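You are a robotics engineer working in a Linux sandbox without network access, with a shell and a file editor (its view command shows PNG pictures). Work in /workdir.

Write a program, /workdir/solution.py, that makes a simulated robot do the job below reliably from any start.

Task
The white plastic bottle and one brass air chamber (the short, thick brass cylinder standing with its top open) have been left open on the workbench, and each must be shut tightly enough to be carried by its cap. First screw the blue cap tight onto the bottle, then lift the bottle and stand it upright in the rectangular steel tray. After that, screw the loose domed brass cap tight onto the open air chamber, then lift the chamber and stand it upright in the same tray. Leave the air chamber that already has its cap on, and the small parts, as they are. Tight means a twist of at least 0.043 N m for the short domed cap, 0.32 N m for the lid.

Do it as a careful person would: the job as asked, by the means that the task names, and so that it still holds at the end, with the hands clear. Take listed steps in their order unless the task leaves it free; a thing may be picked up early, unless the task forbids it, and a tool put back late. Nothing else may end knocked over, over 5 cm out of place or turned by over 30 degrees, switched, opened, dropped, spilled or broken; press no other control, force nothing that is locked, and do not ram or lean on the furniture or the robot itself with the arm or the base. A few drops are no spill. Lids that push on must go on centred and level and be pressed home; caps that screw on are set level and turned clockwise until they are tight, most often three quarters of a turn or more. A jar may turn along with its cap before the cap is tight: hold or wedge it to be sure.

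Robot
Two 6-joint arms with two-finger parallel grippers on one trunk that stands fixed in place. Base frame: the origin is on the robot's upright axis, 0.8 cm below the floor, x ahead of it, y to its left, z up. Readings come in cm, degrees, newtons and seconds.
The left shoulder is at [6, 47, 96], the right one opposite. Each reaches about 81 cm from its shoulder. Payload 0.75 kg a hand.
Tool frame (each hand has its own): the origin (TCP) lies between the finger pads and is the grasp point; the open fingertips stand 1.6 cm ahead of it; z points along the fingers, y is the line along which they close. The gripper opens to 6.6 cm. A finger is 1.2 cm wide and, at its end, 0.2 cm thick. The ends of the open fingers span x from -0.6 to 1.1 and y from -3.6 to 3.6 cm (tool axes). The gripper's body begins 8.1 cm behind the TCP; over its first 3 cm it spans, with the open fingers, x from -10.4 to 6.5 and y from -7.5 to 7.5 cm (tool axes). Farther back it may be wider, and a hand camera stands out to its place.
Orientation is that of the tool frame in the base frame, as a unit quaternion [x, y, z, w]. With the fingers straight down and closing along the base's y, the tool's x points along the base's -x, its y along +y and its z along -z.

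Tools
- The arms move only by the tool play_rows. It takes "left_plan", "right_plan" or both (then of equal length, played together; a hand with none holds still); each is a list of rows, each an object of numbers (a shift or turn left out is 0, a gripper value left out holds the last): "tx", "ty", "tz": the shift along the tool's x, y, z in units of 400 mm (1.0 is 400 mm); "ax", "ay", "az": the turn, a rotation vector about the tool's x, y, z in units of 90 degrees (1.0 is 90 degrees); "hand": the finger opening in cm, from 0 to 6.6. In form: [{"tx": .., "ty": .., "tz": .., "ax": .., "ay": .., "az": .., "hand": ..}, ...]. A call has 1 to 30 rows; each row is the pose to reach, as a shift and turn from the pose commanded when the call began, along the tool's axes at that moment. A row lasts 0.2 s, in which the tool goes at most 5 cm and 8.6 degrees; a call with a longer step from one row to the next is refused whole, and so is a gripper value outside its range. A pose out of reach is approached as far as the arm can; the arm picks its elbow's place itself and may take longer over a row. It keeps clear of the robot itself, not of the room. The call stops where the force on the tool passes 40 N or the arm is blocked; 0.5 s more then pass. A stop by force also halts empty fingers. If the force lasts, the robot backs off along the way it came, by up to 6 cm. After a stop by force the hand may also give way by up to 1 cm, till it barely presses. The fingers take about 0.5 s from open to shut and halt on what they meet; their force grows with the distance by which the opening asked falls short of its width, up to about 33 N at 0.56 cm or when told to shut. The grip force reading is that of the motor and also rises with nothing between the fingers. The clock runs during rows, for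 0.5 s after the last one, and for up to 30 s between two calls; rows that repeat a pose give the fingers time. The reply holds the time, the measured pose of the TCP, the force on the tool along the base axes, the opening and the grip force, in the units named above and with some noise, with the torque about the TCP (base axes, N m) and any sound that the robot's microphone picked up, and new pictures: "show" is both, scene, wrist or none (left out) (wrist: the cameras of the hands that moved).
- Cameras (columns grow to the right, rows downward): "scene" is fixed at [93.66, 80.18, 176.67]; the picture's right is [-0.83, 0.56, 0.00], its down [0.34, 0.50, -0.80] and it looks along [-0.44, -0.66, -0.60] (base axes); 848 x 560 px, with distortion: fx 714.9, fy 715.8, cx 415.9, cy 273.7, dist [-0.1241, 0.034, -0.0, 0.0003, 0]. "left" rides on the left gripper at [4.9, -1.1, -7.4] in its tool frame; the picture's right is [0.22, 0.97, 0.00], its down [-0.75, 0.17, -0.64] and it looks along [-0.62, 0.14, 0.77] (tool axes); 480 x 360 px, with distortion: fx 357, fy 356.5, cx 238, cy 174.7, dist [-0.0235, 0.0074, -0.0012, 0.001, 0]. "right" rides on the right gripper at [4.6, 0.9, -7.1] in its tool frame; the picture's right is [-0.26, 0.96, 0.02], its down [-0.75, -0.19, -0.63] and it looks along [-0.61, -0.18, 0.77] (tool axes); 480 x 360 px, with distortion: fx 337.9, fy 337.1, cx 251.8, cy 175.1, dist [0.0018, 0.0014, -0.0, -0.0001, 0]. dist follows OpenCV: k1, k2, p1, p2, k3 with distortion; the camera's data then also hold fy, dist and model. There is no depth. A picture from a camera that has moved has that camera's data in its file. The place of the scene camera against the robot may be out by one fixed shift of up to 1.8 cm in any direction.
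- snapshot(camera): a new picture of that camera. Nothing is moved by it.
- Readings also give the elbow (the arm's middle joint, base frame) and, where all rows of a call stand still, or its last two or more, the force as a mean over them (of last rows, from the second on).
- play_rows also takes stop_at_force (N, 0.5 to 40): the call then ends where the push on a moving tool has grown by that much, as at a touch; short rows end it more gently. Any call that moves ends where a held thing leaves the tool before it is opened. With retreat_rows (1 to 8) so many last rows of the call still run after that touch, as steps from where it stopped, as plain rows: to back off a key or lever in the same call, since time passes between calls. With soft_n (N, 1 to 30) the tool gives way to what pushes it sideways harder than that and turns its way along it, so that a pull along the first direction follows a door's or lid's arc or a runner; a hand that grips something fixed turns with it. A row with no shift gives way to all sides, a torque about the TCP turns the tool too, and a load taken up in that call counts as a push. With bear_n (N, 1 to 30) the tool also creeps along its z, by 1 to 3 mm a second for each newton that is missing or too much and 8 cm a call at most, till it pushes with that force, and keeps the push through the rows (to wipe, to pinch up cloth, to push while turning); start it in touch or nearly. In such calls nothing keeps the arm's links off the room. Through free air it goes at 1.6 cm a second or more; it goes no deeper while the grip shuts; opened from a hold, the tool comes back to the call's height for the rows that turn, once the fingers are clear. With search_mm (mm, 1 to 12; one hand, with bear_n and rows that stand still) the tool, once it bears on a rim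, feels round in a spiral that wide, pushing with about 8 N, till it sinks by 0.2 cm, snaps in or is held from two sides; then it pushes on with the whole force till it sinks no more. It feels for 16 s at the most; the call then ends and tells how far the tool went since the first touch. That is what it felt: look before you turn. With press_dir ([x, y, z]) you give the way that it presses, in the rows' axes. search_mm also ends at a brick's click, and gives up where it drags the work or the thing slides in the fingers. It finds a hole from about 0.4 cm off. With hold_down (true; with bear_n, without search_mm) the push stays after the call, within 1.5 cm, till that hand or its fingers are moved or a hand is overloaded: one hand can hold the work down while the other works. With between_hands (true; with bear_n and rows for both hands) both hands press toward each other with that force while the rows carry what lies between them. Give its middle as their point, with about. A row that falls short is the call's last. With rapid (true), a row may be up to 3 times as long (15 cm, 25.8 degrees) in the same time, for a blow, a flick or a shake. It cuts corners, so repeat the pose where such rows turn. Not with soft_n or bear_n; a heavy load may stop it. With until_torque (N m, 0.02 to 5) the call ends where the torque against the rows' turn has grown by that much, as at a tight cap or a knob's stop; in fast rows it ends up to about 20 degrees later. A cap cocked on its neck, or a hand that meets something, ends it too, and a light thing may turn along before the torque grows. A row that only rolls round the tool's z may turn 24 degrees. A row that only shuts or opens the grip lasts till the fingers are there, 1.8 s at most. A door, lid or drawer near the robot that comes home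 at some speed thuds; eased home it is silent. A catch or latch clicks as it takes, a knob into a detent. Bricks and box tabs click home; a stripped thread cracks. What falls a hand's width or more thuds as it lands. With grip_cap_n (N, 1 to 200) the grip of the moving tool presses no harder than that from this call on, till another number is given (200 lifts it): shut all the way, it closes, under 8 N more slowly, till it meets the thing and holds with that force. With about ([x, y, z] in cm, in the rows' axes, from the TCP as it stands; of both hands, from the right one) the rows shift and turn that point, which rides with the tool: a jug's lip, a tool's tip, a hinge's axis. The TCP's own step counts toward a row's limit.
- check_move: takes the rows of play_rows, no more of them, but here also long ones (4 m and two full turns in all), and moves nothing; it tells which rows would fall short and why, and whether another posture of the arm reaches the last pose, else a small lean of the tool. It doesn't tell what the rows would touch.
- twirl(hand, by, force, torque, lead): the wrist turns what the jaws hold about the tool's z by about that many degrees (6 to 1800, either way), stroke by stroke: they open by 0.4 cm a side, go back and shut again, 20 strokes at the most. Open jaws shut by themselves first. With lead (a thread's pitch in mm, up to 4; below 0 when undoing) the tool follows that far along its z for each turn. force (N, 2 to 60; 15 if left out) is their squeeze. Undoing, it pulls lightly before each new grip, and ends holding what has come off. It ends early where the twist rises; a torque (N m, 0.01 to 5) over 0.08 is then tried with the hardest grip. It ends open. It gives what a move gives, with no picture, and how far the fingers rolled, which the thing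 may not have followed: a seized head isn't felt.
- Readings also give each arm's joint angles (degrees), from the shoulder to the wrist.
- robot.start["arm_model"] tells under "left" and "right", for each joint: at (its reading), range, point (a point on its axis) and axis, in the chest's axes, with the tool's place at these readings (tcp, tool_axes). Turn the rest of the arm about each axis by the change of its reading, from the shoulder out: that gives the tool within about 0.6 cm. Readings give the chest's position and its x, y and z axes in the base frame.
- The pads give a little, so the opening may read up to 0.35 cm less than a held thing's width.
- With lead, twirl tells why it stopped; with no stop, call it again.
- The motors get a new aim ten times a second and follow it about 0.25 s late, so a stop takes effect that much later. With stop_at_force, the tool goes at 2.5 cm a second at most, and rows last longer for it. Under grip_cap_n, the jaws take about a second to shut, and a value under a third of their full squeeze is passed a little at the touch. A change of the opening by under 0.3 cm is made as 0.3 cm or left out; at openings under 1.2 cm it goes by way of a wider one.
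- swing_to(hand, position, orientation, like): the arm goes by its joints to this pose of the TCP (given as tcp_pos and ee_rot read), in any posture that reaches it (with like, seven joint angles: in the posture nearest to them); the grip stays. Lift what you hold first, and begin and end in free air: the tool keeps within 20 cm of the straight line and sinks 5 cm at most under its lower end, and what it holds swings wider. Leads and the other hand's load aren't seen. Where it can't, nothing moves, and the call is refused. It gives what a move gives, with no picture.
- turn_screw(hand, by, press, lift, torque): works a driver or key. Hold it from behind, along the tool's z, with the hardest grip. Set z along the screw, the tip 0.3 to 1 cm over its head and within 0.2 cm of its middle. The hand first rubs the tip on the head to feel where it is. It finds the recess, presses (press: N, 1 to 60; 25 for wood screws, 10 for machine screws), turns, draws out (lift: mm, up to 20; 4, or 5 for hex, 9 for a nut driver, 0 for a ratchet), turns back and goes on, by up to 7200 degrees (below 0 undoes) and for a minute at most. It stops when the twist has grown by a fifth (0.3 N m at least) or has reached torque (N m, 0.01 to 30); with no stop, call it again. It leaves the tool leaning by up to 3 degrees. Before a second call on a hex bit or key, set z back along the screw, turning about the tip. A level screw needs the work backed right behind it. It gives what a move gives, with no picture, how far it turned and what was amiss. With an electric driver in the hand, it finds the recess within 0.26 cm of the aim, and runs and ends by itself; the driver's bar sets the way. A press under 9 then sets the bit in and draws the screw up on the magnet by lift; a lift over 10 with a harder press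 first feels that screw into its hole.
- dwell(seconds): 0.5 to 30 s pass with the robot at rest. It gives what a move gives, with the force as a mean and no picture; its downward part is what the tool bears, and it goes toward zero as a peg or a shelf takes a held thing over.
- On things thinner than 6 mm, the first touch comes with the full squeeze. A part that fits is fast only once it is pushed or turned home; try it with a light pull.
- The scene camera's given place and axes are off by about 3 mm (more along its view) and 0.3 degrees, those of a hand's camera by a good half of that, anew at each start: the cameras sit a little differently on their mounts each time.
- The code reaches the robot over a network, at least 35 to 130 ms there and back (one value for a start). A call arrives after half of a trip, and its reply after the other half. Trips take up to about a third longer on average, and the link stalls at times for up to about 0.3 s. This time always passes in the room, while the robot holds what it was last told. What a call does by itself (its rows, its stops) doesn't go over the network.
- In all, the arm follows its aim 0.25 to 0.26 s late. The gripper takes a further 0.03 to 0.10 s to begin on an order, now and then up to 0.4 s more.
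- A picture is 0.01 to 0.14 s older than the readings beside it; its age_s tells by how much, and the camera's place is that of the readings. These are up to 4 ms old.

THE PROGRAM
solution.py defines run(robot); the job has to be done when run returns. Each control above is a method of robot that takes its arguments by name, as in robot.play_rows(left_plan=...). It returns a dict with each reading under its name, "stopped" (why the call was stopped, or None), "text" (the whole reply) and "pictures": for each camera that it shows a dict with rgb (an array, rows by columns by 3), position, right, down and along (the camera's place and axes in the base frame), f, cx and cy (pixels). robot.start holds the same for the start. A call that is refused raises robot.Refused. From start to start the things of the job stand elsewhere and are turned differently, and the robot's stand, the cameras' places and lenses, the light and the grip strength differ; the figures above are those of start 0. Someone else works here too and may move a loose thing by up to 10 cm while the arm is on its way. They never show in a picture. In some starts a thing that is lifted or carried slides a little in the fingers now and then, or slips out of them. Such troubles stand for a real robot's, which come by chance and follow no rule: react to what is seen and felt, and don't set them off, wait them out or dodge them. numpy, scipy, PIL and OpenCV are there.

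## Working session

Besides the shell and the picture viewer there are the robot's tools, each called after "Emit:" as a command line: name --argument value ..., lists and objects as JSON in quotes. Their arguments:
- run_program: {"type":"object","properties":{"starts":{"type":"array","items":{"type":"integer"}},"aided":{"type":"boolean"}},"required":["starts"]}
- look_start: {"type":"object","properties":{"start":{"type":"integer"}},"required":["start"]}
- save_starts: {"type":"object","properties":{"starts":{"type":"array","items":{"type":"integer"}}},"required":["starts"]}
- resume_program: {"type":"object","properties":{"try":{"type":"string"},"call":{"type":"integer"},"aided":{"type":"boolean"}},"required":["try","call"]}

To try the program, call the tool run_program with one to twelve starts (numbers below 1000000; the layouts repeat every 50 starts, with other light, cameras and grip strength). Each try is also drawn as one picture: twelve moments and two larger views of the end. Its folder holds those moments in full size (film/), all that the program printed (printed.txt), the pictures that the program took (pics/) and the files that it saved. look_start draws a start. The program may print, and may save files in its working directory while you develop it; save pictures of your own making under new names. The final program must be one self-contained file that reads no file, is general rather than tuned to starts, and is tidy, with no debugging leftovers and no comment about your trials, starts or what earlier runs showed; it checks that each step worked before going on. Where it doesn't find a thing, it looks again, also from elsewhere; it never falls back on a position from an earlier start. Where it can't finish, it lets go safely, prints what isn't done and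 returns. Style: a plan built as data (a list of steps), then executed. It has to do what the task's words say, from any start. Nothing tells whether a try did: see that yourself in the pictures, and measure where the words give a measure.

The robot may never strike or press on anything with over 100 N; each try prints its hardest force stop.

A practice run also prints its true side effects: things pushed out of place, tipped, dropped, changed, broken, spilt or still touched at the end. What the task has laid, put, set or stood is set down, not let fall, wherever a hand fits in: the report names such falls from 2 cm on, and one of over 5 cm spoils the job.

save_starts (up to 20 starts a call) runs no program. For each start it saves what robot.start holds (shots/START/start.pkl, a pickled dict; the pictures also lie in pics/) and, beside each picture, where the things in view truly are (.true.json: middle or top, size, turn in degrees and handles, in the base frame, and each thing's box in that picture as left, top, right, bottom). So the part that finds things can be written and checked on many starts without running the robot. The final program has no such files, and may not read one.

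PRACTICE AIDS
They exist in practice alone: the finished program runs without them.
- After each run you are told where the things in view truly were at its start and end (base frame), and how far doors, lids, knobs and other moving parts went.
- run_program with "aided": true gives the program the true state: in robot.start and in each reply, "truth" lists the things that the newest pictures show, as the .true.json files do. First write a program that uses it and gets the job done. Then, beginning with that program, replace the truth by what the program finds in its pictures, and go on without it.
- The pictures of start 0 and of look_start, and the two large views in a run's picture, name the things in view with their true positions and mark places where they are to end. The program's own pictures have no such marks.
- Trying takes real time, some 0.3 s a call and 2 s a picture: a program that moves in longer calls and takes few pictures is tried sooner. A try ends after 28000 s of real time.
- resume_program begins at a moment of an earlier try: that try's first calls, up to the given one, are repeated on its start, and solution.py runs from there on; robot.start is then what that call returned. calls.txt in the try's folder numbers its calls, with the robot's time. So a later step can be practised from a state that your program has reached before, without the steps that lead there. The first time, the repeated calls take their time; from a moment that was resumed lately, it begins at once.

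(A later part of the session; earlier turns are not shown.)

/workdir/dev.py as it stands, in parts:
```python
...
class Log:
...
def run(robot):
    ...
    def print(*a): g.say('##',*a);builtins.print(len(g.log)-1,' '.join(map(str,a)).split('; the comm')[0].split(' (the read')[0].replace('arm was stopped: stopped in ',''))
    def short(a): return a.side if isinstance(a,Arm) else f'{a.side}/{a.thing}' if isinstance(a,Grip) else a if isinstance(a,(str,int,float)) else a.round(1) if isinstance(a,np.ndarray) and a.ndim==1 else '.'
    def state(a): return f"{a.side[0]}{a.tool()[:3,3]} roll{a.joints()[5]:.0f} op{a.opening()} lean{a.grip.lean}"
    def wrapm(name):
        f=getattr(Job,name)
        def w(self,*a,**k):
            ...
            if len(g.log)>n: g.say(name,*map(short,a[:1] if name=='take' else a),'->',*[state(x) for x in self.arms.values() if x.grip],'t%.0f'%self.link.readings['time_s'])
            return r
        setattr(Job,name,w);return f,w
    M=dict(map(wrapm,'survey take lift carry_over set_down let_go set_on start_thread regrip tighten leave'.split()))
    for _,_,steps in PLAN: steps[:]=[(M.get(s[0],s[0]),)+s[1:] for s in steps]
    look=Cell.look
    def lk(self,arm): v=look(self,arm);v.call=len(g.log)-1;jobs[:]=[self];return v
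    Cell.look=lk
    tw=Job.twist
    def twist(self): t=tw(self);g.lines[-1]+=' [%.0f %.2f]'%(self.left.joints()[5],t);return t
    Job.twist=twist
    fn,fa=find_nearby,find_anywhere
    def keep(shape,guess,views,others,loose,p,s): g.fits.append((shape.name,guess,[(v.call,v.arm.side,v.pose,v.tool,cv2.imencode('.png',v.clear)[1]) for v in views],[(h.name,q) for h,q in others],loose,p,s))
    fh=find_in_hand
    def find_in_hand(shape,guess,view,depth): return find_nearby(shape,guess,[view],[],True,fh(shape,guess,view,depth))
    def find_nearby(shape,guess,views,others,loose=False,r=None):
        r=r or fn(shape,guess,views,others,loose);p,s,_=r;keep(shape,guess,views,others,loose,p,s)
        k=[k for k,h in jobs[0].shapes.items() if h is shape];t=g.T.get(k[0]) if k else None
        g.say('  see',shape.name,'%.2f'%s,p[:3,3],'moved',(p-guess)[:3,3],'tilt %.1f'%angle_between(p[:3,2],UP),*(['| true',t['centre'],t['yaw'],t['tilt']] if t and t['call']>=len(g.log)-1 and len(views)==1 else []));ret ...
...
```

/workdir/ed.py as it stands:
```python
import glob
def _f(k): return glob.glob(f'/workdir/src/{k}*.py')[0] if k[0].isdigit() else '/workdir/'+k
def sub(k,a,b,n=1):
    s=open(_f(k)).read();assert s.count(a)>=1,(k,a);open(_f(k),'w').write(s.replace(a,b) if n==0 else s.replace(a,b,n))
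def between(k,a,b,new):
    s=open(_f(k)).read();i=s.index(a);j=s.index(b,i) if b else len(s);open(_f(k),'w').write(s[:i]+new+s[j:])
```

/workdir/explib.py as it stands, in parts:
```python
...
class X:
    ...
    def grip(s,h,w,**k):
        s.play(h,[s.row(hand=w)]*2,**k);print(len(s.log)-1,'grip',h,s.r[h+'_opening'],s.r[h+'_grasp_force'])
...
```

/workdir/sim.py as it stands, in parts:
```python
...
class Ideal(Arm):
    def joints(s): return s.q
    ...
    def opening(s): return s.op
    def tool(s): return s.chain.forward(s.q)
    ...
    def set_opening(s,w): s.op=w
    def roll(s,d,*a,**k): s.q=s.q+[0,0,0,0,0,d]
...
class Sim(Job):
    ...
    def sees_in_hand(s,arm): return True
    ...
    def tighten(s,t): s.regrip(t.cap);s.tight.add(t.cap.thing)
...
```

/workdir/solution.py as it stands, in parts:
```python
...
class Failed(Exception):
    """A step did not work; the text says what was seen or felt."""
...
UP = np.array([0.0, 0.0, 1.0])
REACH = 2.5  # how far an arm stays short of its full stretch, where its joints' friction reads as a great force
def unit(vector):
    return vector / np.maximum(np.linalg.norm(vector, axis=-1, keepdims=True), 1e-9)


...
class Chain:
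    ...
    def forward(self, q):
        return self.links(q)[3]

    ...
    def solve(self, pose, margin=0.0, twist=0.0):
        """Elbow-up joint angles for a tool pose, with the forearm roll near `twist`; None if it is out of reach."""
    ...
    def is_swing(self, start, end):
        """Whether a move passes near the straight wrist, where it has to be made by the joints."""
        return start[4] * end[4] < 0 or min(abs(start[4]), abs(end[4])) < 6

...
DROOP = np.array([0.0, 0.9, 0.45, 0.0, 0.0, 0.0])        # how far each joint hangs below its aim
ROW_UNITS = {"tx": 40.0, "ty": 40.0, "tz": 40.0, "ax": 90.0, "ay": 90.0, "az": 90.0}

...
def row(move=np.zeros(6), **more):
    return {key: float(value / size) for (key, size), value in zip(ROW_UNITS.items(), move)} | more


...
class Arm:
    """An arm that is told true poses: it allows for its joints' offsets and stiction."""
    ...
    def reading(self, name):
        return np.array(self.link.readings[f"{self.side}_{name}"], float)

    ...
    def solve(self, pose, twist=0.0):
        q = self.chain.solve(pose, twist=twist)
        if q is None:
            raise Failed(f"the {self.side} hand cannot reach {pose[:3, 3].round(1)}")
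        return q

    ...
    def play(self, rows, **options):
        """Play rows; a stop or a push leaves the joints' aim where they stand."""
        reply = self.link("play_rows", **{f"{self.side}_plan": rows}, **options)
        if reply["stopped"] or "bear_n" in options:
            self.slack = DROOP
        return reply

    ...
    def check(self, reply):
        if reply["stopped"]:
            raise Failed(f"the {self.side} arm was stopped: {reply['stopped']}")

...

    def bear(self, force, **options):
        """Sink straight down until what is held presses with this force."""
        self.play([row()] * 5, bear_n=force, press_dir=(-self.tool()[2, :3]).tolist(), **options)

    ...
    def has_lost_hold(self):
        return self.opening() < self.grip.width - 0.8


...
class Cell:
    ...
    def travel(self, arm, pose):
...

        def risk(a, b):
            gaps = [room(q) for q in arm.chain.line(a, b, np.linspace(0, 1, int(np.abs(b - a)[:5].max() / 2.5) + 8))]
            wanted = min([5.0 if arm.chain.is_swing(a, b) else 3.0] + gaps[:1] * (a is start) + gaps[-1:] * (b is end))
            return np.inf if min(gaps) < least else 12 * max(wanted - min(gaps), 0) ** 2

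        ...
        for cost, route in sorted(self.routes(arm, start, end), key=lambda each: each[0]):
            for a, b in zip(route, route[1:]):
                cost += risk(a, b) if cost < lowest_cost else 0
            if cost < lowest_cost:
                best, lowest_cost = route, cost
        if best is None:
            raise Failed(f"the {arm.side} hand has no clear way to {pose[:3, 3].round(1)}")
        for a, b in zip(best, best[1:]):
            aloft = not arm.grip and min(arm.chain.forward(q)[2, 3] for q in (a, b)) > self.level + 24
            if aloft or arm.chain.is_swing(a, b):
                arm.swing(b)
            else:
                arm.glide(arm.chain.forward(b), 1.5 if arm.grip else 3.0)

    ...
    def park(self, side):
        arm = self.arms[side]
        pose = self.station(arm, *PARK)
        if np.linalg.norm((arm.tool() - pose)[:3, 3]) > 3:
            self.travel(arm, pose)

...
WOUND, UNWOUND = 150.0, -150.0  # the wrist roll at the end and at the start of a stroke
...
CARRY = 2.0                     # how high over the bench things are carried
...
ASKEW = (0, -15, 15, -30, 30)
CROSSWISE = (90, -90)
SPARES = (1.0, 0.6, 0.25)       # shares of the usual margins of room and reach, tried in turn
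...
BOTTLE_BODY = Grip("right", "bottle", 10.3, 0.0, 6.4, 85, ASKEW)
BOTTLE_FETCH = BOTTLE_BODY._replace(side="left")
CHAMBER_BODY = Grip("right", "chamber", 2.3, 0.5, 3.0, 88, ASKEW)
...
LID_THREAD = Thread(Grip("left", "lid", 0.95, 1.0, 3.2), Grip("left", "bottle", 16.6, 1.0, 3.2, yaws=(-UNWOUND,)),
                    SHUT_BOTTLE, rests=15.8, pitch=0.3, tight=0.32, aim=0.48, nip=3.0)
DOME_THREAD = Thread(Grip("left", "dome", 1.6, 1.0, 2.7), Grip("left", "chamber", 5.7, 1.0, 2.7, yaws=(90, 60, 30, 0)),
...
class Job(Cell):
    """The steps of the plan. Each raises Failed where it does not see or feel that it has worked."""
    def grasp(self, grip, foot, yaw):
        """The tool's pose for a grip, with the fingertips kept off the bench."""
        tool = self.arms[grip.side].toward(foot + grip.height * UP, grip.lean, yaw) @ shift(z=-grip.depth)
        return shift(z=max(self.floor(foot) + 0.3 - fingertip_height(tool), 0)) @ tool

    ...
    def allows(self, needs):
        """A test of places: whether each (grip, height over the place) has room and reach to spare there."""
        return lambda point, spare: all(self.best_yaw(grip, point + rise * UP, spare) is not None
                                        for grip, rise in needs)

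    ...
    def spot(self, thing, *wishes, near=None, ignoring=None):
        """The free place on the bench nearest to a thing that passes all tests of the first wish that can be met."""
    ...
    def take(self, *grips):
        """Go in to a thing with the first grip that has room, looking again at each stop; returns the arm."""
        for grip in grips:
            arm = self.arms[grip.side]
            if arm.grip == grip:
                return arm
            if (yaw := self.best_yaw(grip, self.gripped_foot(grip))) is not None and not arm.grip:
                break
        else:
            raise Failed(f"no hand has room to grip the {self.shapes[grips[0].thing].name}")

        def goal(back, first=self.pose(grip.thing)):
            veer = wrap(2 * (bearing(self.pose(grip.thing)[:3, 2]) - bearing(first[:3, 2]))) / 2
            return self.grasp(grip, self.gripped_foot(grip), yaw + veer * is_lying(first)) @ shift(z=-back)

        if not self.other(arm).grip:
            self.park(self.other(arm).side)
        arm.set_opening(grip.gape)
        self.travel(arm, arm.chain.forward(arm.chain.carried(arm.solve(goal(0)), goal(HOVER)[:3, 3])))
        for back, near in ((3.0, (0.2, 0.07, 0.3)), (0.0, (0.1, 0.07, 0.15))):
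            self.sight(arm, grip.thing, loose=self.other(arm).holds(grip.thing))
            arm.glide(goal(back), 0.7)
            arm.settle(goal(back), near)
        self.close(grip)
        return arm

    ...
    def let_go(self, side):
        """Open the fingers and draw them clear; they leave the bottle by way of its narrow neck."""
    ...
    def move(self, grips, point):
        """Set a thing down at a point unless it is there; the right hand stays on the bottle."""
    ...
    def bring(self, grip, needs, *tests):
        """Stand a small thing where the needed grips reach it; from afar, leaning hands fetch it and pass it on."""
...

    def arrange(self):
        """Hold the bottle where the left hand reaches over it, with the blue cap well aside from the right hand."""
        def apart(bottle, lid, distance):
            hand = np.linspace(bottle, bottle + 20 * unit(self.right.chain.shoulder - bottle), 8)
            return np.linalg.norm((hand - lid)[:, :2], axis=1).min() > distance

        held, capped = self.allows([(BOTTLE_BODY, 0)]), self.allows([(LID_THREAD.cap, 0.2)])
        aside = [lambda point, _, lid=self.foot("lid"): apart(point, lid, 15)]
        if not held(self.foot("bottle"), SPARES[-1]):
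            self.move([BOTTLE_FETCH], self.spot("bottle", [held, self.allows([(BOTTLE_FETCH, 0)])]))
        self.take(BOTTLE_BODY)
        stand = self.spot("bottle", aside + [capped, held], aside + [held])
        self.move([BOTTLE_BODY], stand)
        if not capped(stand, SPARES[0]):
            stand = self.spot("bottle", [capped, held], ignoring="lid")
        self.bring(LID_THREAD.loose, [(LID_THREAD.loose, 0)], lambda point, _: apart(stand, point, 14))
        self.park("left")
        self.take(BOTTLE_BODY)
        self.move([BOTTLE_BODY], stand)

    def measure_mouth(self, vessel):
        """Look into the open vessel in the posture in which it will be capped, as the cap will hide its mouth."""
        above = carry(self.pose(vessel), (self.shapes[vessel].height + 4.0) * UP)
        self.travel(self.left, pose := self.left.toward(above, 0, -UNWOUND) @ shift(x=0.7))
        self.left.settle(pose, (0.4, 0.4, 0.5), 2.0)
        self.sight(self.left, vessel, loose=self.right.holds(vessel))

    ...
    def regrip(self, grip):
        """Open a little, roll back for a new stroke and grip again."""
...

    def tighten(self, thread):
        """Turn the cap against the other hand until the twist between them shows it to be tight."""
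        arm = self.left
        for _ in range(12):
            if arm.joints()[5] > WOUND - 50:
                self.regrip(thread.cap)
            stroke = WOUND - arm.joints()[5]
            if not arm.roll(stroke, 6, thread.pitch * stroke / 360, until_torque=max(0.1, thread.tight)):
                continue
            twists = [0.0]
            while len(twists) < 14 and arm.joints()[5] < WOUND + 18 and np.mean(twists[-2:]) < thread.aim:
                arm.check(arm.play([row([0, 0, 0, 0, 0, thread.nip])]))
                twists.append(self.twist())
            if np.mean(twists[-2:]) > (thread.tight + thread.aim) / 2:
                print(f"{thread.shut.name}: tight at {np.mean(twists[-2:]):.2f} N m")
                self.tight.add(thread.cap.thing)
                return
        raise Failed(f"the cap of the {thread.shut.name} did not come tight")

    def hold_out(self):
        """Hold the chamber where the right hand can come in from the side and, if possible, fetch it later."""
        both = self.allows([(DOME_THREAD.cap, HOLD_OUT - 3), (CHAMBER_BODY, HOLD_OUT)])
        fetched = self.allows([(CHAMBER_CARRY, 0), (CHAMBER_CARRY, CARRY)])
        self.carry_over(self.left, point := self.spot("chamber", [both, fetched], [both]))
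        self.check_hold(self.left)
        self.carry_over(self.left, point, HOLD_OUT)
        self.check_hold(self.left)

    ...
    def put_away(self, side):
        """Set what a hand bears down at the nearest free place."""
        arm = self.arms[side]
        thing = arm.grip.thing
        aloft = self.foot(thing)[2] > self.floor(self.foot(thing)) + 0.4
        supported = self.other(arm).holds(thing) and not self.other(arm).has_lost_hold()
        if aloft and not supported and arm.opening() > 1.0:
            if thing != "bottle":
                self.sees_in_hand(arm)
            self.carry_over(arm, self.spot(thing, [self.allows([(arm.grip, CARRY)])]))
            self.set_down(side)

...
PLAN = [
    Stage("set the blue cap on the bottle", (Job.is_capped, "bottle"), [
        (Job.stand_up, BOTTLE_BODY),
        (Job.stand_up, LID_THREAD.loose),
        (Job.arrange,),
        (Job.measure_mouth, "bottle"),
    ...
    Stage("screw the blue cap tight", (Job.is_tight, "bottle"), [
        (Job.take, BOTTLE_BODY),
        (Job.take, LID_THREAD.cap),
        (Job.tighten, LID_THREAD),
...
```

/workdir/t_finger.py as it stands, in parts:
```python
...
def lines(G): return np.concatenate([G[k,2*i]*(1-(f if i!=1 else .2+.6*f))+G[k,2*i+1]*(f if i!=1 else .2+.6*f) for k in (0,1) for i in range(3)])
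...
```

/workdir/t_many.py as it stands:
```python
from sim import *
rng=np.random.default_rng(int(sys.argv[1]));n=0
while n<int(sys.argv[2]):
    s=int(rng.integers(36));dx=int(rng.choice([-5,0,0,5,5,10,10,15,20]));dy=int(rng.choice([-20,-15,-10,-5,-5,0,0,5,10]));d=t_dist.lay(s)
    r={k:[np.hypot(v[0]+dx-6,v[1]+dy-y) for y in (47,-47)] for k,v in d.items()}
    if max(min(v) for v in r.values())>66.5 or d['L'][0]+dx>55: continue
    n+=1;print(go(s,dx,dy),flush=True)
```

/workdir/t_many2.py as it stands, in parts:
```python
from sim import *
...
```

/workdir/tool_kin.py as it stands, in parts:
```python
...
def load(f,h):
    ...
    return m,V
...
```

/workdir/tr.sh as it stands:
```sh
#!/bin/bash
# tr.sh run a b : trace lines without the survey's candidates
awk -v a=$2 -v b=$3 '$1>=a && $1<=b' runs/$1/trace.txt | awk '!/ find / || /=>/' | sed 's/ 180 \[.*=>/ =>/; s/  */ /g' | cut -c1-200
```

```bash
cd /workdir && export OMP_NUM_THREADS=1 OPENBLAS_NUM_THREADS=1 && rm -rf src_v3 && cp -r src src_v3 && python - <<'E'
from ed import *
between('80','    def arrange(self):','    def measure_mouth','''    def is_far(self, point):
        """Whether the right arm is stretched too far at a place to lift the bottle there."""
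        return self.right.chain.solve(self.grasp(BOTTLE_BODY, point + CARRY * UP, 0), REACH + 2.2) is None

    def pass_bottle(self, point):
        """Have the left hand carry the bottle to a point."""
        if self.right.grip and np.linalg.norm(self.foot("bottle") - point) > 0.8:
            self.let_go("right")
        self.move([BOTTLE_FETCH], point)

    def take_bottle(self):
        """Take the bottle in the right hand; the left passes it on if the right could not lift it where it is."""
        foot = self.foot("bottle")
        if self.is_far(foot) or not (self.right.grip or self.allows([(BOTTLE_BODY, 0)])(foot, SPARES[-1])):
            lifted = self.allows([(BOTTLE_BODY, 0), (BOTTLE_BODY, 3 * CARRY), (BOTTLE_FETCH, 0)])
            self.pass_bottle(self.spot("bottle", [lifted]))
        self.take(BOTTLE_BODY)

    def move_bottle(self, point):
        """Stand the bottle at a point, with the right hand on it."""
        if self.is_far(point):
            self.pass_bottle(point)
        else:
            self.move([BOTTLE_BODY], point)
        self.take(BOTTLE_BODY)

    def arrange(self):
        """Hold the bottle where the left hand reaches over it, with the blue cap well aside from the right hand."""
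        def apart(bottle, lid, distance):
            hand = np.linspace(bottle, bottle + 20 * unit(self.right.chain.shoulder - bottle), 8)
            return np.linalg.norm((hand - lid)[:, :2], axis=1).min() > distance

        held, capped = self.allows([(BOTTLE_BODY, 0)]), self.allows([(LID_THREAD.cap, 0.2)])
        aside = [lambda point, _, lid=self.foot("lid"): apart(point, lid, 15)]
        stand = self.spot("bottle", aside + [capped, held], aside + [held])
        self.move_bottle(stand)
        if not capped(stand, SPARES[0]):
            stand = self.spot("bottle", [capped, held], ignoring="lid")
        self.bring(LID_THREAD.loose, [(LID_THREAD.loose, 0)], lambda point, _: apart(stand, point, 14))
        self.park("left")
        self.move_bottle(stand)

''')
between('80','    def twist(self):','    def hold_out','''    def tighten(self, thread):
        """Turn the cap against the other hand's hold until the twist at the wrist shows it to be tight."""
        arm = self.left
        for _ in range(12):
            if arm.joints()[5] > WOUND - 50:
                self.regrip(thread.cap)
            stroke, twists = WOUND - arm.joints()[5], [0.0]
            stopped = arm.roll(stroke, 6, thread.pitch * stroke / 360, until_torque=max(0.1, thread.tight))
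            while stopped and len(twists) < 10 and arm.joints()[5] < WOUND + 18 and twists[-1] < thread.aim:
                arm.check(arm.play([row([0, 0, 0, 0, 0, thread.nip])]))
                twists.append(arm.twist())
            if arm.has_lost_hold():
                raise Failed(f"the fingers slipped off the {thread.shut.name}")
            if max(twists) > (thread.tight + thread.aim) / 2:
                print(f"{thread.shut.name}: tight at {max(twists):.2f} N m")
                self.tight.add(thread.cap.thing)
                return
        raise Failed(f"the cap of the {thread.shut.name} did not come tight")

''')
sub('60','''    def bear(self''','''    def twist(self):
        """The torque with which the fingers turn what they hold clockwise."""
        return -self.reading("moment") @ self.tool()[:3, 2] - ROLL_FRICTION

    def bear(self''')
sub('60','''ROW_UNITS =''','''ROLL_FRICTION = 0.03                                     # N m that the wrist reads when it rolls freely
ROW_UNITS =''')
sub('80','''        if aloft and not supported and arm.opening() > 1.0:
            if thing != "bottle":
                self.sees_in_hand(arm)
''','''        if aloft and not supported and arm.opening() > 0.55 * arm.grip.width:
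            if thing != "bottle":
                self.sees_in_hand(arm)
            if arm.grip == CHAMBER_BODY:  # the level hand cannot come low enough, so it lays the chamber down
                arm.grip = arm.grip._replace(lean=0, yaws=CROSSWISE + ASKEW)
''')
sub('80','''        arm.set_opening(grip.gape)
        arm.grip = None
        if grip in''','''        if arm.opening() > 0.5:
            arm.set_opening(grip.gape)
        arm.grip = None
        if grip in''')
sub('80','tight=0.32, aim=0.48','tight=0.32, aim=0.5')
sub('90','''        (Job.arrange,),''','''        (Job.take_bottle,),
        (Job.arrange,),''')
sub('90','''        (Job.take, BOTTLE_BODY),
        (Job.lift, "right"),''','''        (Job.take_bottle,),
        (Job.lift, "right"),''')
sub('dev.py',"""    tw=Job.twist
    def twist(self): t=tw(self);g.lines[-1]+=' [%.0f %.2f]'%(self.left.joints()[5],t);return t
    Job.twist=twist""","""    tw=Arm.twist
    def twist(self): t=tw(self);g.lines[-1]+=' [%.0f %.2f]'%(self.joints()[5],t);return t
    Arm.twist=twist""")
E
cat src/*.py dev.py > solution.py; time python sim.py v 176:0:0 176:1:0 68 62; (python t_many.py 1 40 > /tmp/m1.txt & python t_many2.py 2 40 > /tmp/m2.txt & wait); grep -c ok /tmp/m1.txt /tmp/m2.txt; grep FAIL /tmp/m1.txt /tmp/m2.txt; cat inj_all.py
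```

```text
  lift right bottle 85 [46.7  8.9] -> [48.5 -5. ]
  lift left lid 25 [53.8  9.1] -> [54.5 29.5]
  lift left bottle 85 [48.5 -5. ] -> [44.4 18.6]
  lift left lid 0.0 [54.5 29.5]  lift left bottle 85 [44.4 18.6] -> [48.5 13. ]
  lift right bottle 85 [48.5 13. ] -> [ 62.1 -23.4]
  lift left chamber 35 [66.3 21.5] -> [53. 28.]
  lift left dome 15 [57.3 24. ] -> [51.5 22. ]
  lift left dome 0.0 [51.5 22. ]  lift left chamber 0.0 [53. 28.] -> [46.4 19. ]
  lift left chamber 25 [46.4 19. ] -> [47.  4.]
  lift right chamber 35 [47.  4.] -> [ 55.2 -27.7]
176:0:0 ok lifts12 least 1.9 3.7 7s
  lift right bottle 85 [47.7  8.9] -> [50.  -6.5]
  lift left lid 25 [54.8  9.1] -> [54.5 31. ]
  lift left bottle 85 [50.  -6.5] -> [45.1 19.7]
  lift left lid 0.0 [54.5 31. ]  lift left bottle 85 [45.1 19.8] -> [50.  11.5]
  lift right bottle 85 [50.  11.5] -> [ 63.1 -23.4]
  lift left chamber 50 [67.3 21.5] -> [53. 28.]
  lift left dome 15 [58.3 24. ] -> [51.5 22. ]
  lift left dome 0.0 [51.5 22. ]  lift left chamber 0.0 [53. 28.] -> [46.4 19. ]
  lift left chamber 25 [46.4 19. ] -> [48.5  2.5]
  lift right chamber 35 [48.5  2.5] -> [ 56.2 -27.7]
176:1:0 ok lifts12 least 1.9 2.1 7s
  lift left lid 25 [50.9  7.3] -> [51.5 26.5]
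  lift right bottle 85 [53.6 -7.9] -> [41.4 15.6]
  lift left lid 0.0 [51.5 26.5]  lift right bottle 85 [41.4 15.6] -> [ 55.  -24.5]
  lift left chamber 35 [56.9 10.7] -> [47.  17.5]
  lift left dome 15 [55.1 22.1] -> [53. 25.]
  lift left dome 0.0 [53. 25.]  lift left chamber 0.0 [47.  17.5] -> [45.5 17.5]
  lift left chamber 15 [45.5 17.5] -> [45.5  5.5]
  lift right chamber 35 [45.5  5.5] -> [ 47.3 -27.2]
68:0:0 ok lifts10 least 2.0 4.7 5s
  lift right bottle 85 [ 40.4 -16.6] -> [38.  17.5]
  lift left lid 50 [42.5 -8.6] -> [39.5 -5. ]
  lift left lid 25 [39.5 -5. ] -> [51.5 22. ]
  lift left lid 0.0 [51.5 22. ]  lift right bottle 85 [38.  17.5] -> [ 47.7 -30.5]
  lift left chamber 50 [51.4 -0.2] -> [41.  11.5]
  lift left dome 15 [45.8  6.4] -> [38.  7.]
  lift left dome 0.0 [38.  7.]  lift left chamber 0.0 [41.  11.5] -> [38. 10.]
  lift right chamber 35 [38. 10.] -> [ 40.2 -33.5]
62:0:0 ok lifts10 least 5.1 5.0 7s
/tmp/m1.txt:40
/tmp/m2.txt:40
def inject(g):
    done=set()
    if g.start['time_s']>1: resumed(g,'023_start0')
    def lay(self,grip,times):
        thing=grip.thing;sh=self.shapes[thing];grip=grip._replace(depth=min(grip.depth,.7));low=min(sh.radius-grip.height,0)+.8
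        need=[(grip._replace(lean=l,yaws=(y,)),low) for l in QUARTER_TURN for y in CROSSWISE]
        if thing=='bottle':
            self.move([BOTTLE_BODY],self.spot(thing,[lambda p:self.bench.depth(p)>10 and cdist([p[:2]],self.obstacles(None,thing)[:,:2]).min()>12,self.allows(need)]));self.let_go('right')
        else: self.bring(grip,need,lambda p:self.bench.depth(p)>8)
        for i in range(times):
            arm=self.take(grip._replace(lean=50,yaws=(90,),height=max(grip.height,1.3) if not i else sh.height-grip.height));self.lift(arm.side);p=np.r_[self.foot(thing)[:2],self.level]
            arm.grip=arm.grip._replace(lean=-40);self.carry_over(arm,p);self.set_down(arm.side);self.let_go(arm.side)
    def once(self,*todo):
        todo=[t for t in todo if (t,len(self.tight)) not in done]
        if not todo: return
        for t in todo: done.add((t,len(self.tight)));lay(self,*t)
        raise Failed('injected %d'%len(done))
    L=CHAMBER_CARRY._replace(side='left')
    if 1:
        if g.start['time_s']<1: PLAN[0].steps.insert(0,(once,(LID_THREAD.loose,2),(DOME_THREAD.loose,2),(L,1)))
        PLAN[1].steps.append((once,(BOTTLE_BODY,1)))
        PLAN[4].steps.append((once,(L,1)))
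    globals().update(ROUNDS=10)
real	0m26.386s
user	0m26.324s
sys	0m0.056s
```

```bash
cd /workdir && cat > inj.py <<'E'
def inject(g):
    done=[]
    def once(self):
        if done or self.bench.edge>40: return
        done.append(1);self.let_go('left');raise Failed('injected')
    PLAN[4].steps.insert(5,(once,))
E
cat src/*.py dev.py inj.py > solution.py
```

```text
(no output)
```

Emit:
run_program --starts '[176,12,7,9]' --aided true

```text
start 176: the program ran to its end; ended at 822 s after 528 calls; force stops 0; side effects: none; picture: runs/037_start176/film.png
truly, at the start (base frame, cm): bottle of cleaning concentrate middle [46.7, 8.9, 96.9], turned 85.0 degrees; parts tray top [59.1, -24.8, 88.9], turned 15.0 degrees; air chamber middle [66.3, 21.5, 90.6], turned -32.0 degrees; lid middle [53.8, 9.1, 89.3], turned -92.0 degrees; short domed cap middle [57.3, 24.0, 90.4], turned -92.0 degrees
truly, at the end (base frame, cm): bottle of cleaning concentrate middle [62.5, -23.1, 97.3], turned 41.0 degrees; parts tray top [59.1, -24.8, 88.9], turned 15.0 degrees; air chamber middle [55.3, -27.9, 91.0], turned 55.0 degrees; short domed cap middle [55.3, -27.9, 94.6], turned 154.0 degrees
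truly, parts that move: parts scale tare button slides from 0 (shut) to 2 (open) mm: -0 at the start, -0 to -0 on the way, -0 at the end; cleaner timer turns from 0 (shut) to 270 (open) degrees: 0 at the start, 0 to 0 on the way, 0 at the end; clamp ram slides from 0 (shut) to 32 (open) mm: 0 at the start, 0 to 0 on the way, 0 at the end; clamp lever turns from 0 (shut) to 90 (open) degrees: 0 at the start, 0 to 0 on the way, 0 at the end; sealing pad slides from 0 (shut) to 13 (open) mm: -0 at the start, -0 to -0 on the way, -0 at the end; hand pump slides from 0 (shut) to 40 (open) mm: -0 at the start, -0 to -0 on the way, -0 at the end; vent button slides from 0 (shut) to 4 (open) mm: -0 at the start, -0 to -0 on the way, -0 at the end; gauge needle turns from 0 (shut) to 275 (open) degrees: -0 at the start, -0 to -0 on the way, -0 at the end
210 capped bottle: tight at 0.51 N m
277 the air chamber is not seen where it should be
465 capped air chamber: tight at 0.16 N m

start 12: the program ran to its end; ended at 806 s after 492 calls; force stops 0; side effects: none; picture: runs/037_start12/film.png
truly, at the start (base frame, cm): bottle of cleaning concentrate middle [30.7, 3.5, 96.3], turned 14.0 degrees; parts tray top [34.9, -11.1, 88.3], turned 5.0 degrees; air chamber middle [41.7, 20.0, 90.0], turned 131.0 degrees; clamp ram middle [54.0, -41.8, 104.9], slid to 0.0 (shut 0.0, open 3.2); short domed cap middle [36.1, 26.6, 89.9], turned -91.0 degrees; lid middle [32.9, 11.6, 88.7], turned -91.0 degrees; clamp lever middle [56.0, -39.5, 108.9], turned to 0.0 degrees (shut 0.0, open 90.0); hand pump middle [52.8, -51.7, 100.2], slid to -0.0 (shut 0.0, open 4.0); sealing pad middle [54.0, -41.8, 98.2], slid to -0.0 (shut 0.0, open 1.3); vent button middle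 [51.9, -47.2, 91.1], slid to -0.0 (shut 0.0, open 0.4); lid of the wax tin middle [47.7, -60.6, 89.9], turned -91.0 degrees; threaded pipe nipple middle [49.7, 11.1, 88.5], turned -78.0 degrees; gauge needle middle [59.6, -49.6, 98.2], turned to -0.0 degrees (shut 0.0, open 275.0); threaded pipe nipple middle [50.1, 9.9, 88.5], turned -78.0 degrees; tin of wax middle [47.7, -60.6, 89.0], turned -91.0 degrees; threaded pipe nipple middle [50.7, 8.7, 88.5], turned -78.0 degrees
truly, at the end (base frame, cm): bottle of cleaning concentrate middle [38.1, -10.7, 96.7], turned 9.0 degrees; parts tray top [34.9, -11.1, 88.3], turned 5.0 degrees; air chamber middle [30.4, -13.2, 90.4], turned -55.0 degrees; clamp ram middle [54.0, -41.8, 104.9], slid to 0.0 (shut 0.0, open 3.2); clamp lever middle [56.0, -39.5, 108.9], turned to 0.0 degrees (shut 0.0, open 90.0); hand pump middle [52.8, -51.7, 100.2], slid to -0.0 (shut 0.0, open 4.0); lid middle [38.1, -10.7, 104.6], turned 70.0 degrees; sealing pad middle [54.0, -41.8, 98.2], slid to -0.0 (shut 0.0, open 1.3); short domed cap middle [30.4, -13.2, 94.0], turned -137.0 degrees; parts scale tare button middle [27.3, 71.2, 89.8], slid to -0.0 (shut 0.0, open 0.2); vent button middle [51.9, -47.2, 91.1], slid to -0.0 (shut 0.0, open 0.4); lid of the wax tin middle [47.7, -60.6, 89.9], turned -91.0 degrees; wire basket middle [52.7, 49.3, 92.5], turned -91.0 degrees; tin of wax middle [47.7, -60.6, 89.0], turned -91.0 degrees; gauge needle middle [59.6, -49.6, 98.2], turned to -0.0 degrees (shut 0.0, open 275.0); steel parts tray middle [34.9, -11.1, 89.0], turned 5.0 degrees
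truly, parts that move: clamp ram slides from 0 (shut) to 32 (open) mm: 0 at the start, 0 to 0 on the way, 0 at the end; clamp lever turns from 0 (shut) to 90 (open) degrees: 0 at the start, 0 to 0 on the way, 0 at the end; hand pump slides from 0 (shut) to 40 (open) mm: -0 at the start, -0 to -0 on the way, -0 at the end; sealing pad slides from 0 (shut) to 13 (open) mm: -0 at the start, -0 to -0 on the way, -0 at the end; vent button slides from 0 (shut) to 4 (open) mm: -0 at the start, -0 to -0 on the way, -0 at the end; gauge needle turns from 0 (shut) to 275 (open) degrees: -0 at the start, -0 to -0 on the way, -0 at the end; parts scale tare button slides from 0 (shut) to 2 (open) mm: -0 at the start, -0 to -0 on the way, -0 at the end; brass wire wheel turns from 0 (shut) to 360 (open) degrees: 0 at the start, 0 to 0 on the way, 0 at the end
66 the bottle came to rest 1.8 cm off its height
228 capped bottle: tight at 0.60 N m
351 injected
352 while taking the hands away: swing_to was refused: it found no way there; nothing moved
444 capped air chamber: tight at 0.29 N m

start 7: the program ran to its end; ended at 683 s after 426 calls; force stops 0; side effects: none; picture: runs/037_start7/film.png
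truly, at the start (base frame, cm): bottle of cleaning concentrate middle [47.6, -3.2, 96.2], turned -30.0 degrees; parts tray top [39.5, -24.9, 88.2], turned 67.0 degrees; air chamber middle [50.9, 15.6, 89.9], turned -97.0 degrees; lid middle [38.9, 8.2, 88.6], turned -93.0 degrees; short domed cap middle [42.6, 23.0, 89.8], turned -93.0 degrees; steel parts tray middle [39.5, -24.9, 88.9], turned 67.0 degrees; threaded pipe nipple middle [55.6, 7.1, 88.4], turned -79.0 degrees; threaded pipe nipple middle [56.1, 5.9, 88.4], turned -80.0 degrees; threaded pipe nipple middle [56.6, 4.7, 88.4], turned -80.0 degrees; threaded pipe nipple middle [56.9, 3.3, 88.4], turned -83.0 degrees; threaded pipe nipple middle [56.9, 2.0, 88.4], turned -84.0 degrees; knurled ring nut middle [57.6, -7.9, 88.2], turned -133.0 degrees; threaded pipe nipple middle [57.4, 0.8, 88.4], turned -82.0 degrees; threaded pipe nipple middle [57.7, -1.8, 88.4], turned -82.0 degrees; threaded pipe nipple middle [57.5, -0.5, 88.4], turned -83.0 degrees; threaded pipe nipple middle [58.3, -3.0, 88.4], turned -83.0 degrees
truly, at the end (base frame, cm): bottle of cleaning concentrate middle [42.1, -21.5, 96.6], turned -39.0 degrees; parts tray top [39.5, -24.9, 88.2], turned 67.0 degrees; air chamber middle [35.9, -28.3, 90.3], turned 66.0 degrees; short domed cap middle [35.9, -28.3, 93.9], turned -142.0 degrees; lid middle [42.1, -21.5, 104.5], turned 115.0 degrees; steel parts tray middle [39.5, -24.9, 88.9], turned 67.0 degrees; parts scale tare button middle [35.2, 67.9, 89.7], slid to -0.0 (shut 0.0, open 0.2); clamp ram middle [58.3, -45.8, 104.8], slid to 0.0 (shut 0.0, open 3.2); clamp lever middle [60.4, -43.7, 108.8], turned to 0.0 degrees (shut 0.0, open 90.0); hand pump middle [56.8,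 -55.8, 100.1], slid to -0.0 (shut 0.0, open 4.0); sealing pad middle [58.3, -45.8, 98.1], slid to -0.0 (shut 0.0, open 1.3); vent button middle [56.0, -51.2, 91.0], slid to -0.0 (shut 0.0, open 0.4)
truly, parts that move: parts scale tare button slides from 0 (shut) to 2 (open) mm: -0 at the start, -0 to -0 on the way, -0 at the end; cleaner timer turns from 0 (shut) to 270 (open) degrees: 0 at the start, 0 to 0 on the way, 0 at the end; vent button slides from 0 (shut) to 4 (open) mm: -0 at the start, -0 to -0 on the way, -0 at the end; sealing pad slides from 0 (shut) to 13 (open) mm: -0 at the start, -0 to -0 on the way, -0 at the end; clamp lever turns from 0 (shut) to 90 (open) degrees: 0 at the start, 0 to 0 on the way, 0 at the end; clamp ram slides from 0 (shut) to 32 (open) mm: 0 at the start, 0 to 0 on the way, 0 at the end; hand pump slides from 0 (shut) to 40 (open) mm: -0 at the start, -0 to -0 on the way, -0 at the end
155 capped bottle: tight at 0.51 N m
293 injected
294 while taking the hands away: swing_to was refused: it found no way there; nothing moved
381 capped air chamber: tight at 0.22 N m

start 9: the program ran to its end; ended at 914 s after 532 calls; force stops 0; side effects: chamber tipped; picture: runs/037_start9/film.png
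truly, at the start (base frame, cm): bottle of cleaning concentrate middle [46.4, 2.5, 95.7], turned 143.0 degrees; parts tray top [40.6, -15.8, 87.7], turned 53.0 degrees; air chamber middle [47.7, 24.4, 89.4], turned -105.0 degrees; lid middle [38.6, 12.2, 88.1], turned -92.0 degrees; steel parts tray middle [40.6, -15.8, 88.4], turned 53.0 degrees; short domed cap middle [42.2, 27.1, 89.3], turned -92.0 degrees; threaded pipe nipple middle [55.4, 11.3, 87.9], turned -79.0 degrees; knurled ring nut middle [56.7, -5.3, 87.7], turned -127.0 degrees; threaded pipe nipple middle [55.8, 10.1, 87.9], turned -79.0 degrees; threaded pipe nipple middle [56.4, 8.9, 87.9], turned -79.0 degrees; threaded pipe nipple middle [56.6, 7.5, 87.9], turned -83.0 degrees; threaded pipe nipple middle [56.6, 6.2, 87.9], turned -83.0 degrees; threaded pipe nipple middle [57.5, 2.4, 87.9], turned -82.0 degrees; threaded pipe nipple middle [58.2, 1.2, 87.9], turned -82.0 degrees; threaded pipe nipple middle [57.3, 3.7, 87.9], turned -83.0 degrees; threaded pipe nipple middle [57.2, 5.0, 87.9], turned -82.0 degrees
truly, at the end (base frame, cm): bottle of cleaning concentrate middle [43.4, -13.7, 96.1], turned 119.0 degrees; air chamber middle [53.0, 8.3, 88.8], turned 10.0 degrees; lid middle [43.4, -13.7, 104.0], turned 94.0 degrees; clamp ram middle [58.4, -41.6, 104.3], slid to 0.0 (shut 0.0, open 3.2); clamp lever middle [60.5, -39.5, 108.3], turned to 0.0 degrees (shut 0.0, open 90.0); hand pump middle [56.9, -51.6, 99.6], slid to -0.0 (shut 0.0, open 4.0); sealing pad middle [58.4, -41.6, 97.6], slid to -0.0 (shut 0.0, open 1.3); parts scale tare button middle [34.5, 72.0, 89.2], slid to -0.0 (shut 0.0, open 0.2); steel parts tray middle [40.6, -15.8, 88.4], turned 53.0 degrees; vent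 button middle [56.1, -47.0, 90.5], slid to -0.0 (shut 0.0, open 0.4); lid of the wax tin middle [51.6, -60.4, 89.2], turned -92.0 degrees; tin of wax middle [51.6, -60.4, 88.4], turned -92.0 degrees
truly, parts that move: parts scale tare button slides from 0 (shut) to 2 (open) mm: -0 at the start, -0 to -0 on the way, -0 at the end; cleaner timer turns from 0 (shut) to 270 (open) degrees: 0 at the start, 0 to 0 on the way, 0 at the end; clamp lever turns from 0 (shut) to 90 (open) degrees: 0 at the start, 0 to 0 on the way, 0 at the end; clamp ram slides from 0 (shut) to 32 (open) mm: 0 at the start, 0 to 0 on the way, 0 at the end; hand pump slides from 0 (shut) to 40 (open) mm: -0 at the start, -0 to -0 on the way, -0 at the end; sealing pad slides from 0 (shut) to 13 (open) mm: -0 at the start, -0 to -0 on the way, -0 at the end; vent button slides from 0 (shut) to 4 (open) mm: -0 at the start, -0 to -0 on the way, -0 at the end; gauge needle turns from 0 (shut) to 275 (open) degrees: -0 at the start, -0 to -0 on the way, -0 at the end
137 capped bottle: tight at 0.51 N m
258 injected
259 while taking the hands away: swing_to was refused: it found no way there; nothing moved
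355 not found: capped air chamber
443 not found: capped air chamber
531 not found: capped air chamber
531 not done: screw the domed cap tight; stand the air chamber in the tray
```

```bash
cd /workdir && python - <<'E'
import pickle,glob,numpy as np
H=[]
for f in sorted(glob.glob('runs/*/log.pkl')):
    if int(f[5:8])<21: continue
    L=pickle.load(open(f,'rb'));z=pickle.load(open(f.replace('log','state'),'rb'))[1];R=dict(L[0][2])
    for i,(n,k,r) in enumerate(L):
        if n=='swing_to':
            h=k['hand'];a=R[h+'_tcp_pos'][2]-z;b=k['position'][2]-z
            if min(a,b)<20: H.append((round(min(a,b),1),round(a,1),round(b,1),R[h+'_opening'],f[5:-8],i))
        R.update(r)
H.sort();print(len(H));print(*[tuple(map(str,h)) for h in H[:12]],sep='\n');print([h for h in H if h[3]<3.2 or 5.7<h[3]<6.3])
print(np.histogram([h[0] for h in H],np.arange(0,22,2)))
E
grep -l "was refused" runs/*/printed.txt; grep -n "refus" runs/037_start9/calls.txt; ./tr.sh 037_start9 255 356 | cut -c1-200
```

```text
119
('6.8', '6.8', '12.7', '5.36', '034_start62', '341')
('7.2', '28.3', '7.2', '5.4', '034_start56', '246')
('7.3', '7.3', '9.9', '5.42', '028_start55', '324')
('7.5', '7.5', '28.7', '5.42', '037_start176', '472')
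('7.7', '28.5', '7.7', '5.4', '036_start120', '345')
('7.8', '7.8', '9.6', '5.4', '034_start56', '267')
('7.8', '17.0', '7.8', '5.41', '028_start55', '303')
('7.8', '28.6', '7.8', '5.4', '034_start120', '388')
('7.9', '7.9', '10.0', '5.44', '027_start28', '297')
('8.0', '8.0', '9.9', '5.35', '028_start58', '254')
('8.0', '8.0', '9.9', '5.37', '025_start13', '246')
('8.0', '8.0', '10.0', '5.4', '025_start15', '231')
[]
(array([ 0,  0,  0,  9, 62, 15,  3, 18,  1, 11]), array([ 0,  2,  4,  6,  8, 10, 12, 14, 16, 18, 20]))
runs/037_start12/printed.txt
runs/037_start7/printed.txt
runs/037_start9/printed.txt
256 take right/chamber -> l[38.05 9.94 99.69] roll-89 op2.55 lean0.0 r[38.21 9.49 94.9 ] roll-2 op2.92 lean88 t433
258 let_go left -> r[38.21 9.43 94.78] roll-2 op2.92 lean88 t437
258 ## injected
259 see capped air chamber 0.80 [38.66 9.95 92.47] moved [0.18 0.02 0.04] tilt 3.3 | true [38.7, 10.1, 94.6] 68.0 1
259 ## while taking the hands away: swing_to was refused: it found no way there; nothing moved
261 let_go right -> t441
265 leave -> t450
317 find capped bottle => [ 43. -13.8] 0 | true [43.4, -13.7, 96.1] 0
317 find tray 0 [ 40.1 -15.9] 0.69 467 [ 59.6 -45.4] 0.51 31 => [ 40.1 -15.9] 0 | true [40.6, -15.8, 88.4] 0
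317 find capped air chamber => - | true [53.0, 8.3, 88.8] 90
317 find domed cap => - | true [53.6, 4.7, 88.8] 90
355 find capped bottle => [ 43. -13.8] 0 | true [43.4, -13.7, 96.1] 0
355 find tray 0 [ 40.1 -15.9] 0.69 665 [60.1 45.1] 0.53 97 => [ 40.1 -15.9] 0 | true [40.6, -15.8, 88.4] 0
355 find capped air chamber => - | true [53.0, 8.3, 88.8] 90
355 find domed cap => - | true [53.6, 4.7, 88.8] 90
355 ## not found: capped air chamber
```

View /workdir/runs/037_start9/film.png

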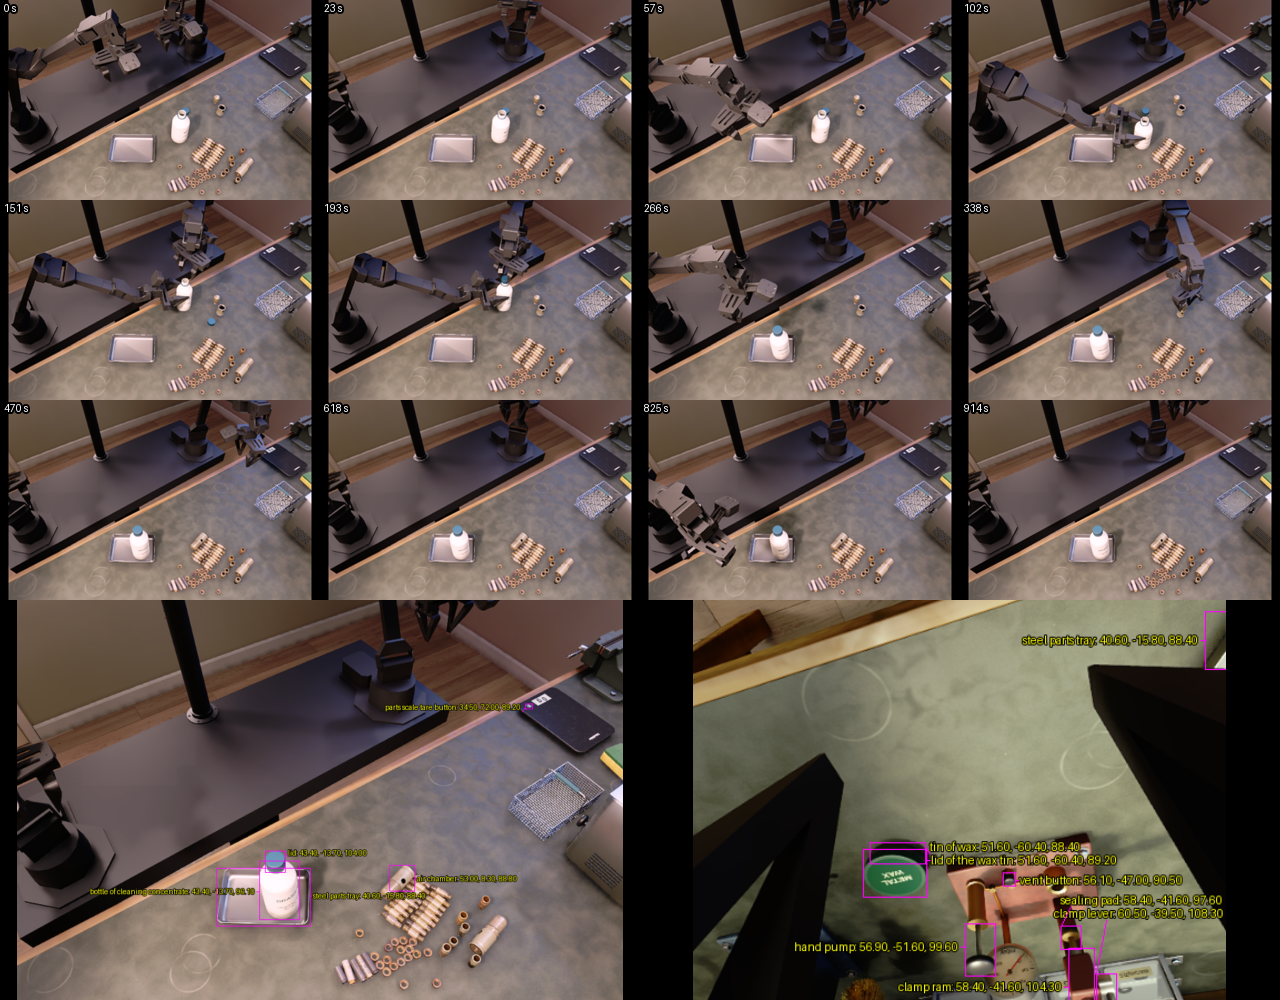

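```bash
cd /workdir && python - <<'E'
from ed import *
sub('70','''        def risk(a, b):
            gaps =''','''        def height(a, b):
            return min(arm.chain.forward(q)[2, 3] for q in (a, b)) - self.level

        def risk(a, b):
            if arm.grip and arm.chain.is_swing(a, b) and height(a, b) < 11 + self.shapes[arm.grip.thing].height:
                return np.inf
            gaps =''')
sub('70','''            aloft = not arm.grip and min(arm.chain.forward(q)[2, 3] for q in (a, b)) > self.level + 24
            if aloft or arm.chain.is_swing(a, b):''','''            if arm.chain.is_swing(a, b) or (height(a, b) > 24 and not arm.grip):''')
E
export OMP_NUM_THREADS=1 OPENBLAS_NUM_THREADS=1; cat src/*.py dev.py inj.py > solution.py; (python t_many.py 3 40 > /tmp/m1.txt & python t_many2.py 4 40 > /tmp/m2.txt & wait); grep -c ok /tmp/m1.txt /tmp/m2.txt; grep FAIL /tmp/m1.txt /tmp/m2.txt; python sim.py 176 176:1:0
```

```text
/tmp/m1.txt:40
/tmp/m2.txt:40
176:0:0 ok lifts12 least 1.9 3.7 7s
176:1:0 ok lifts12 least 1.9 2.1 7s
```

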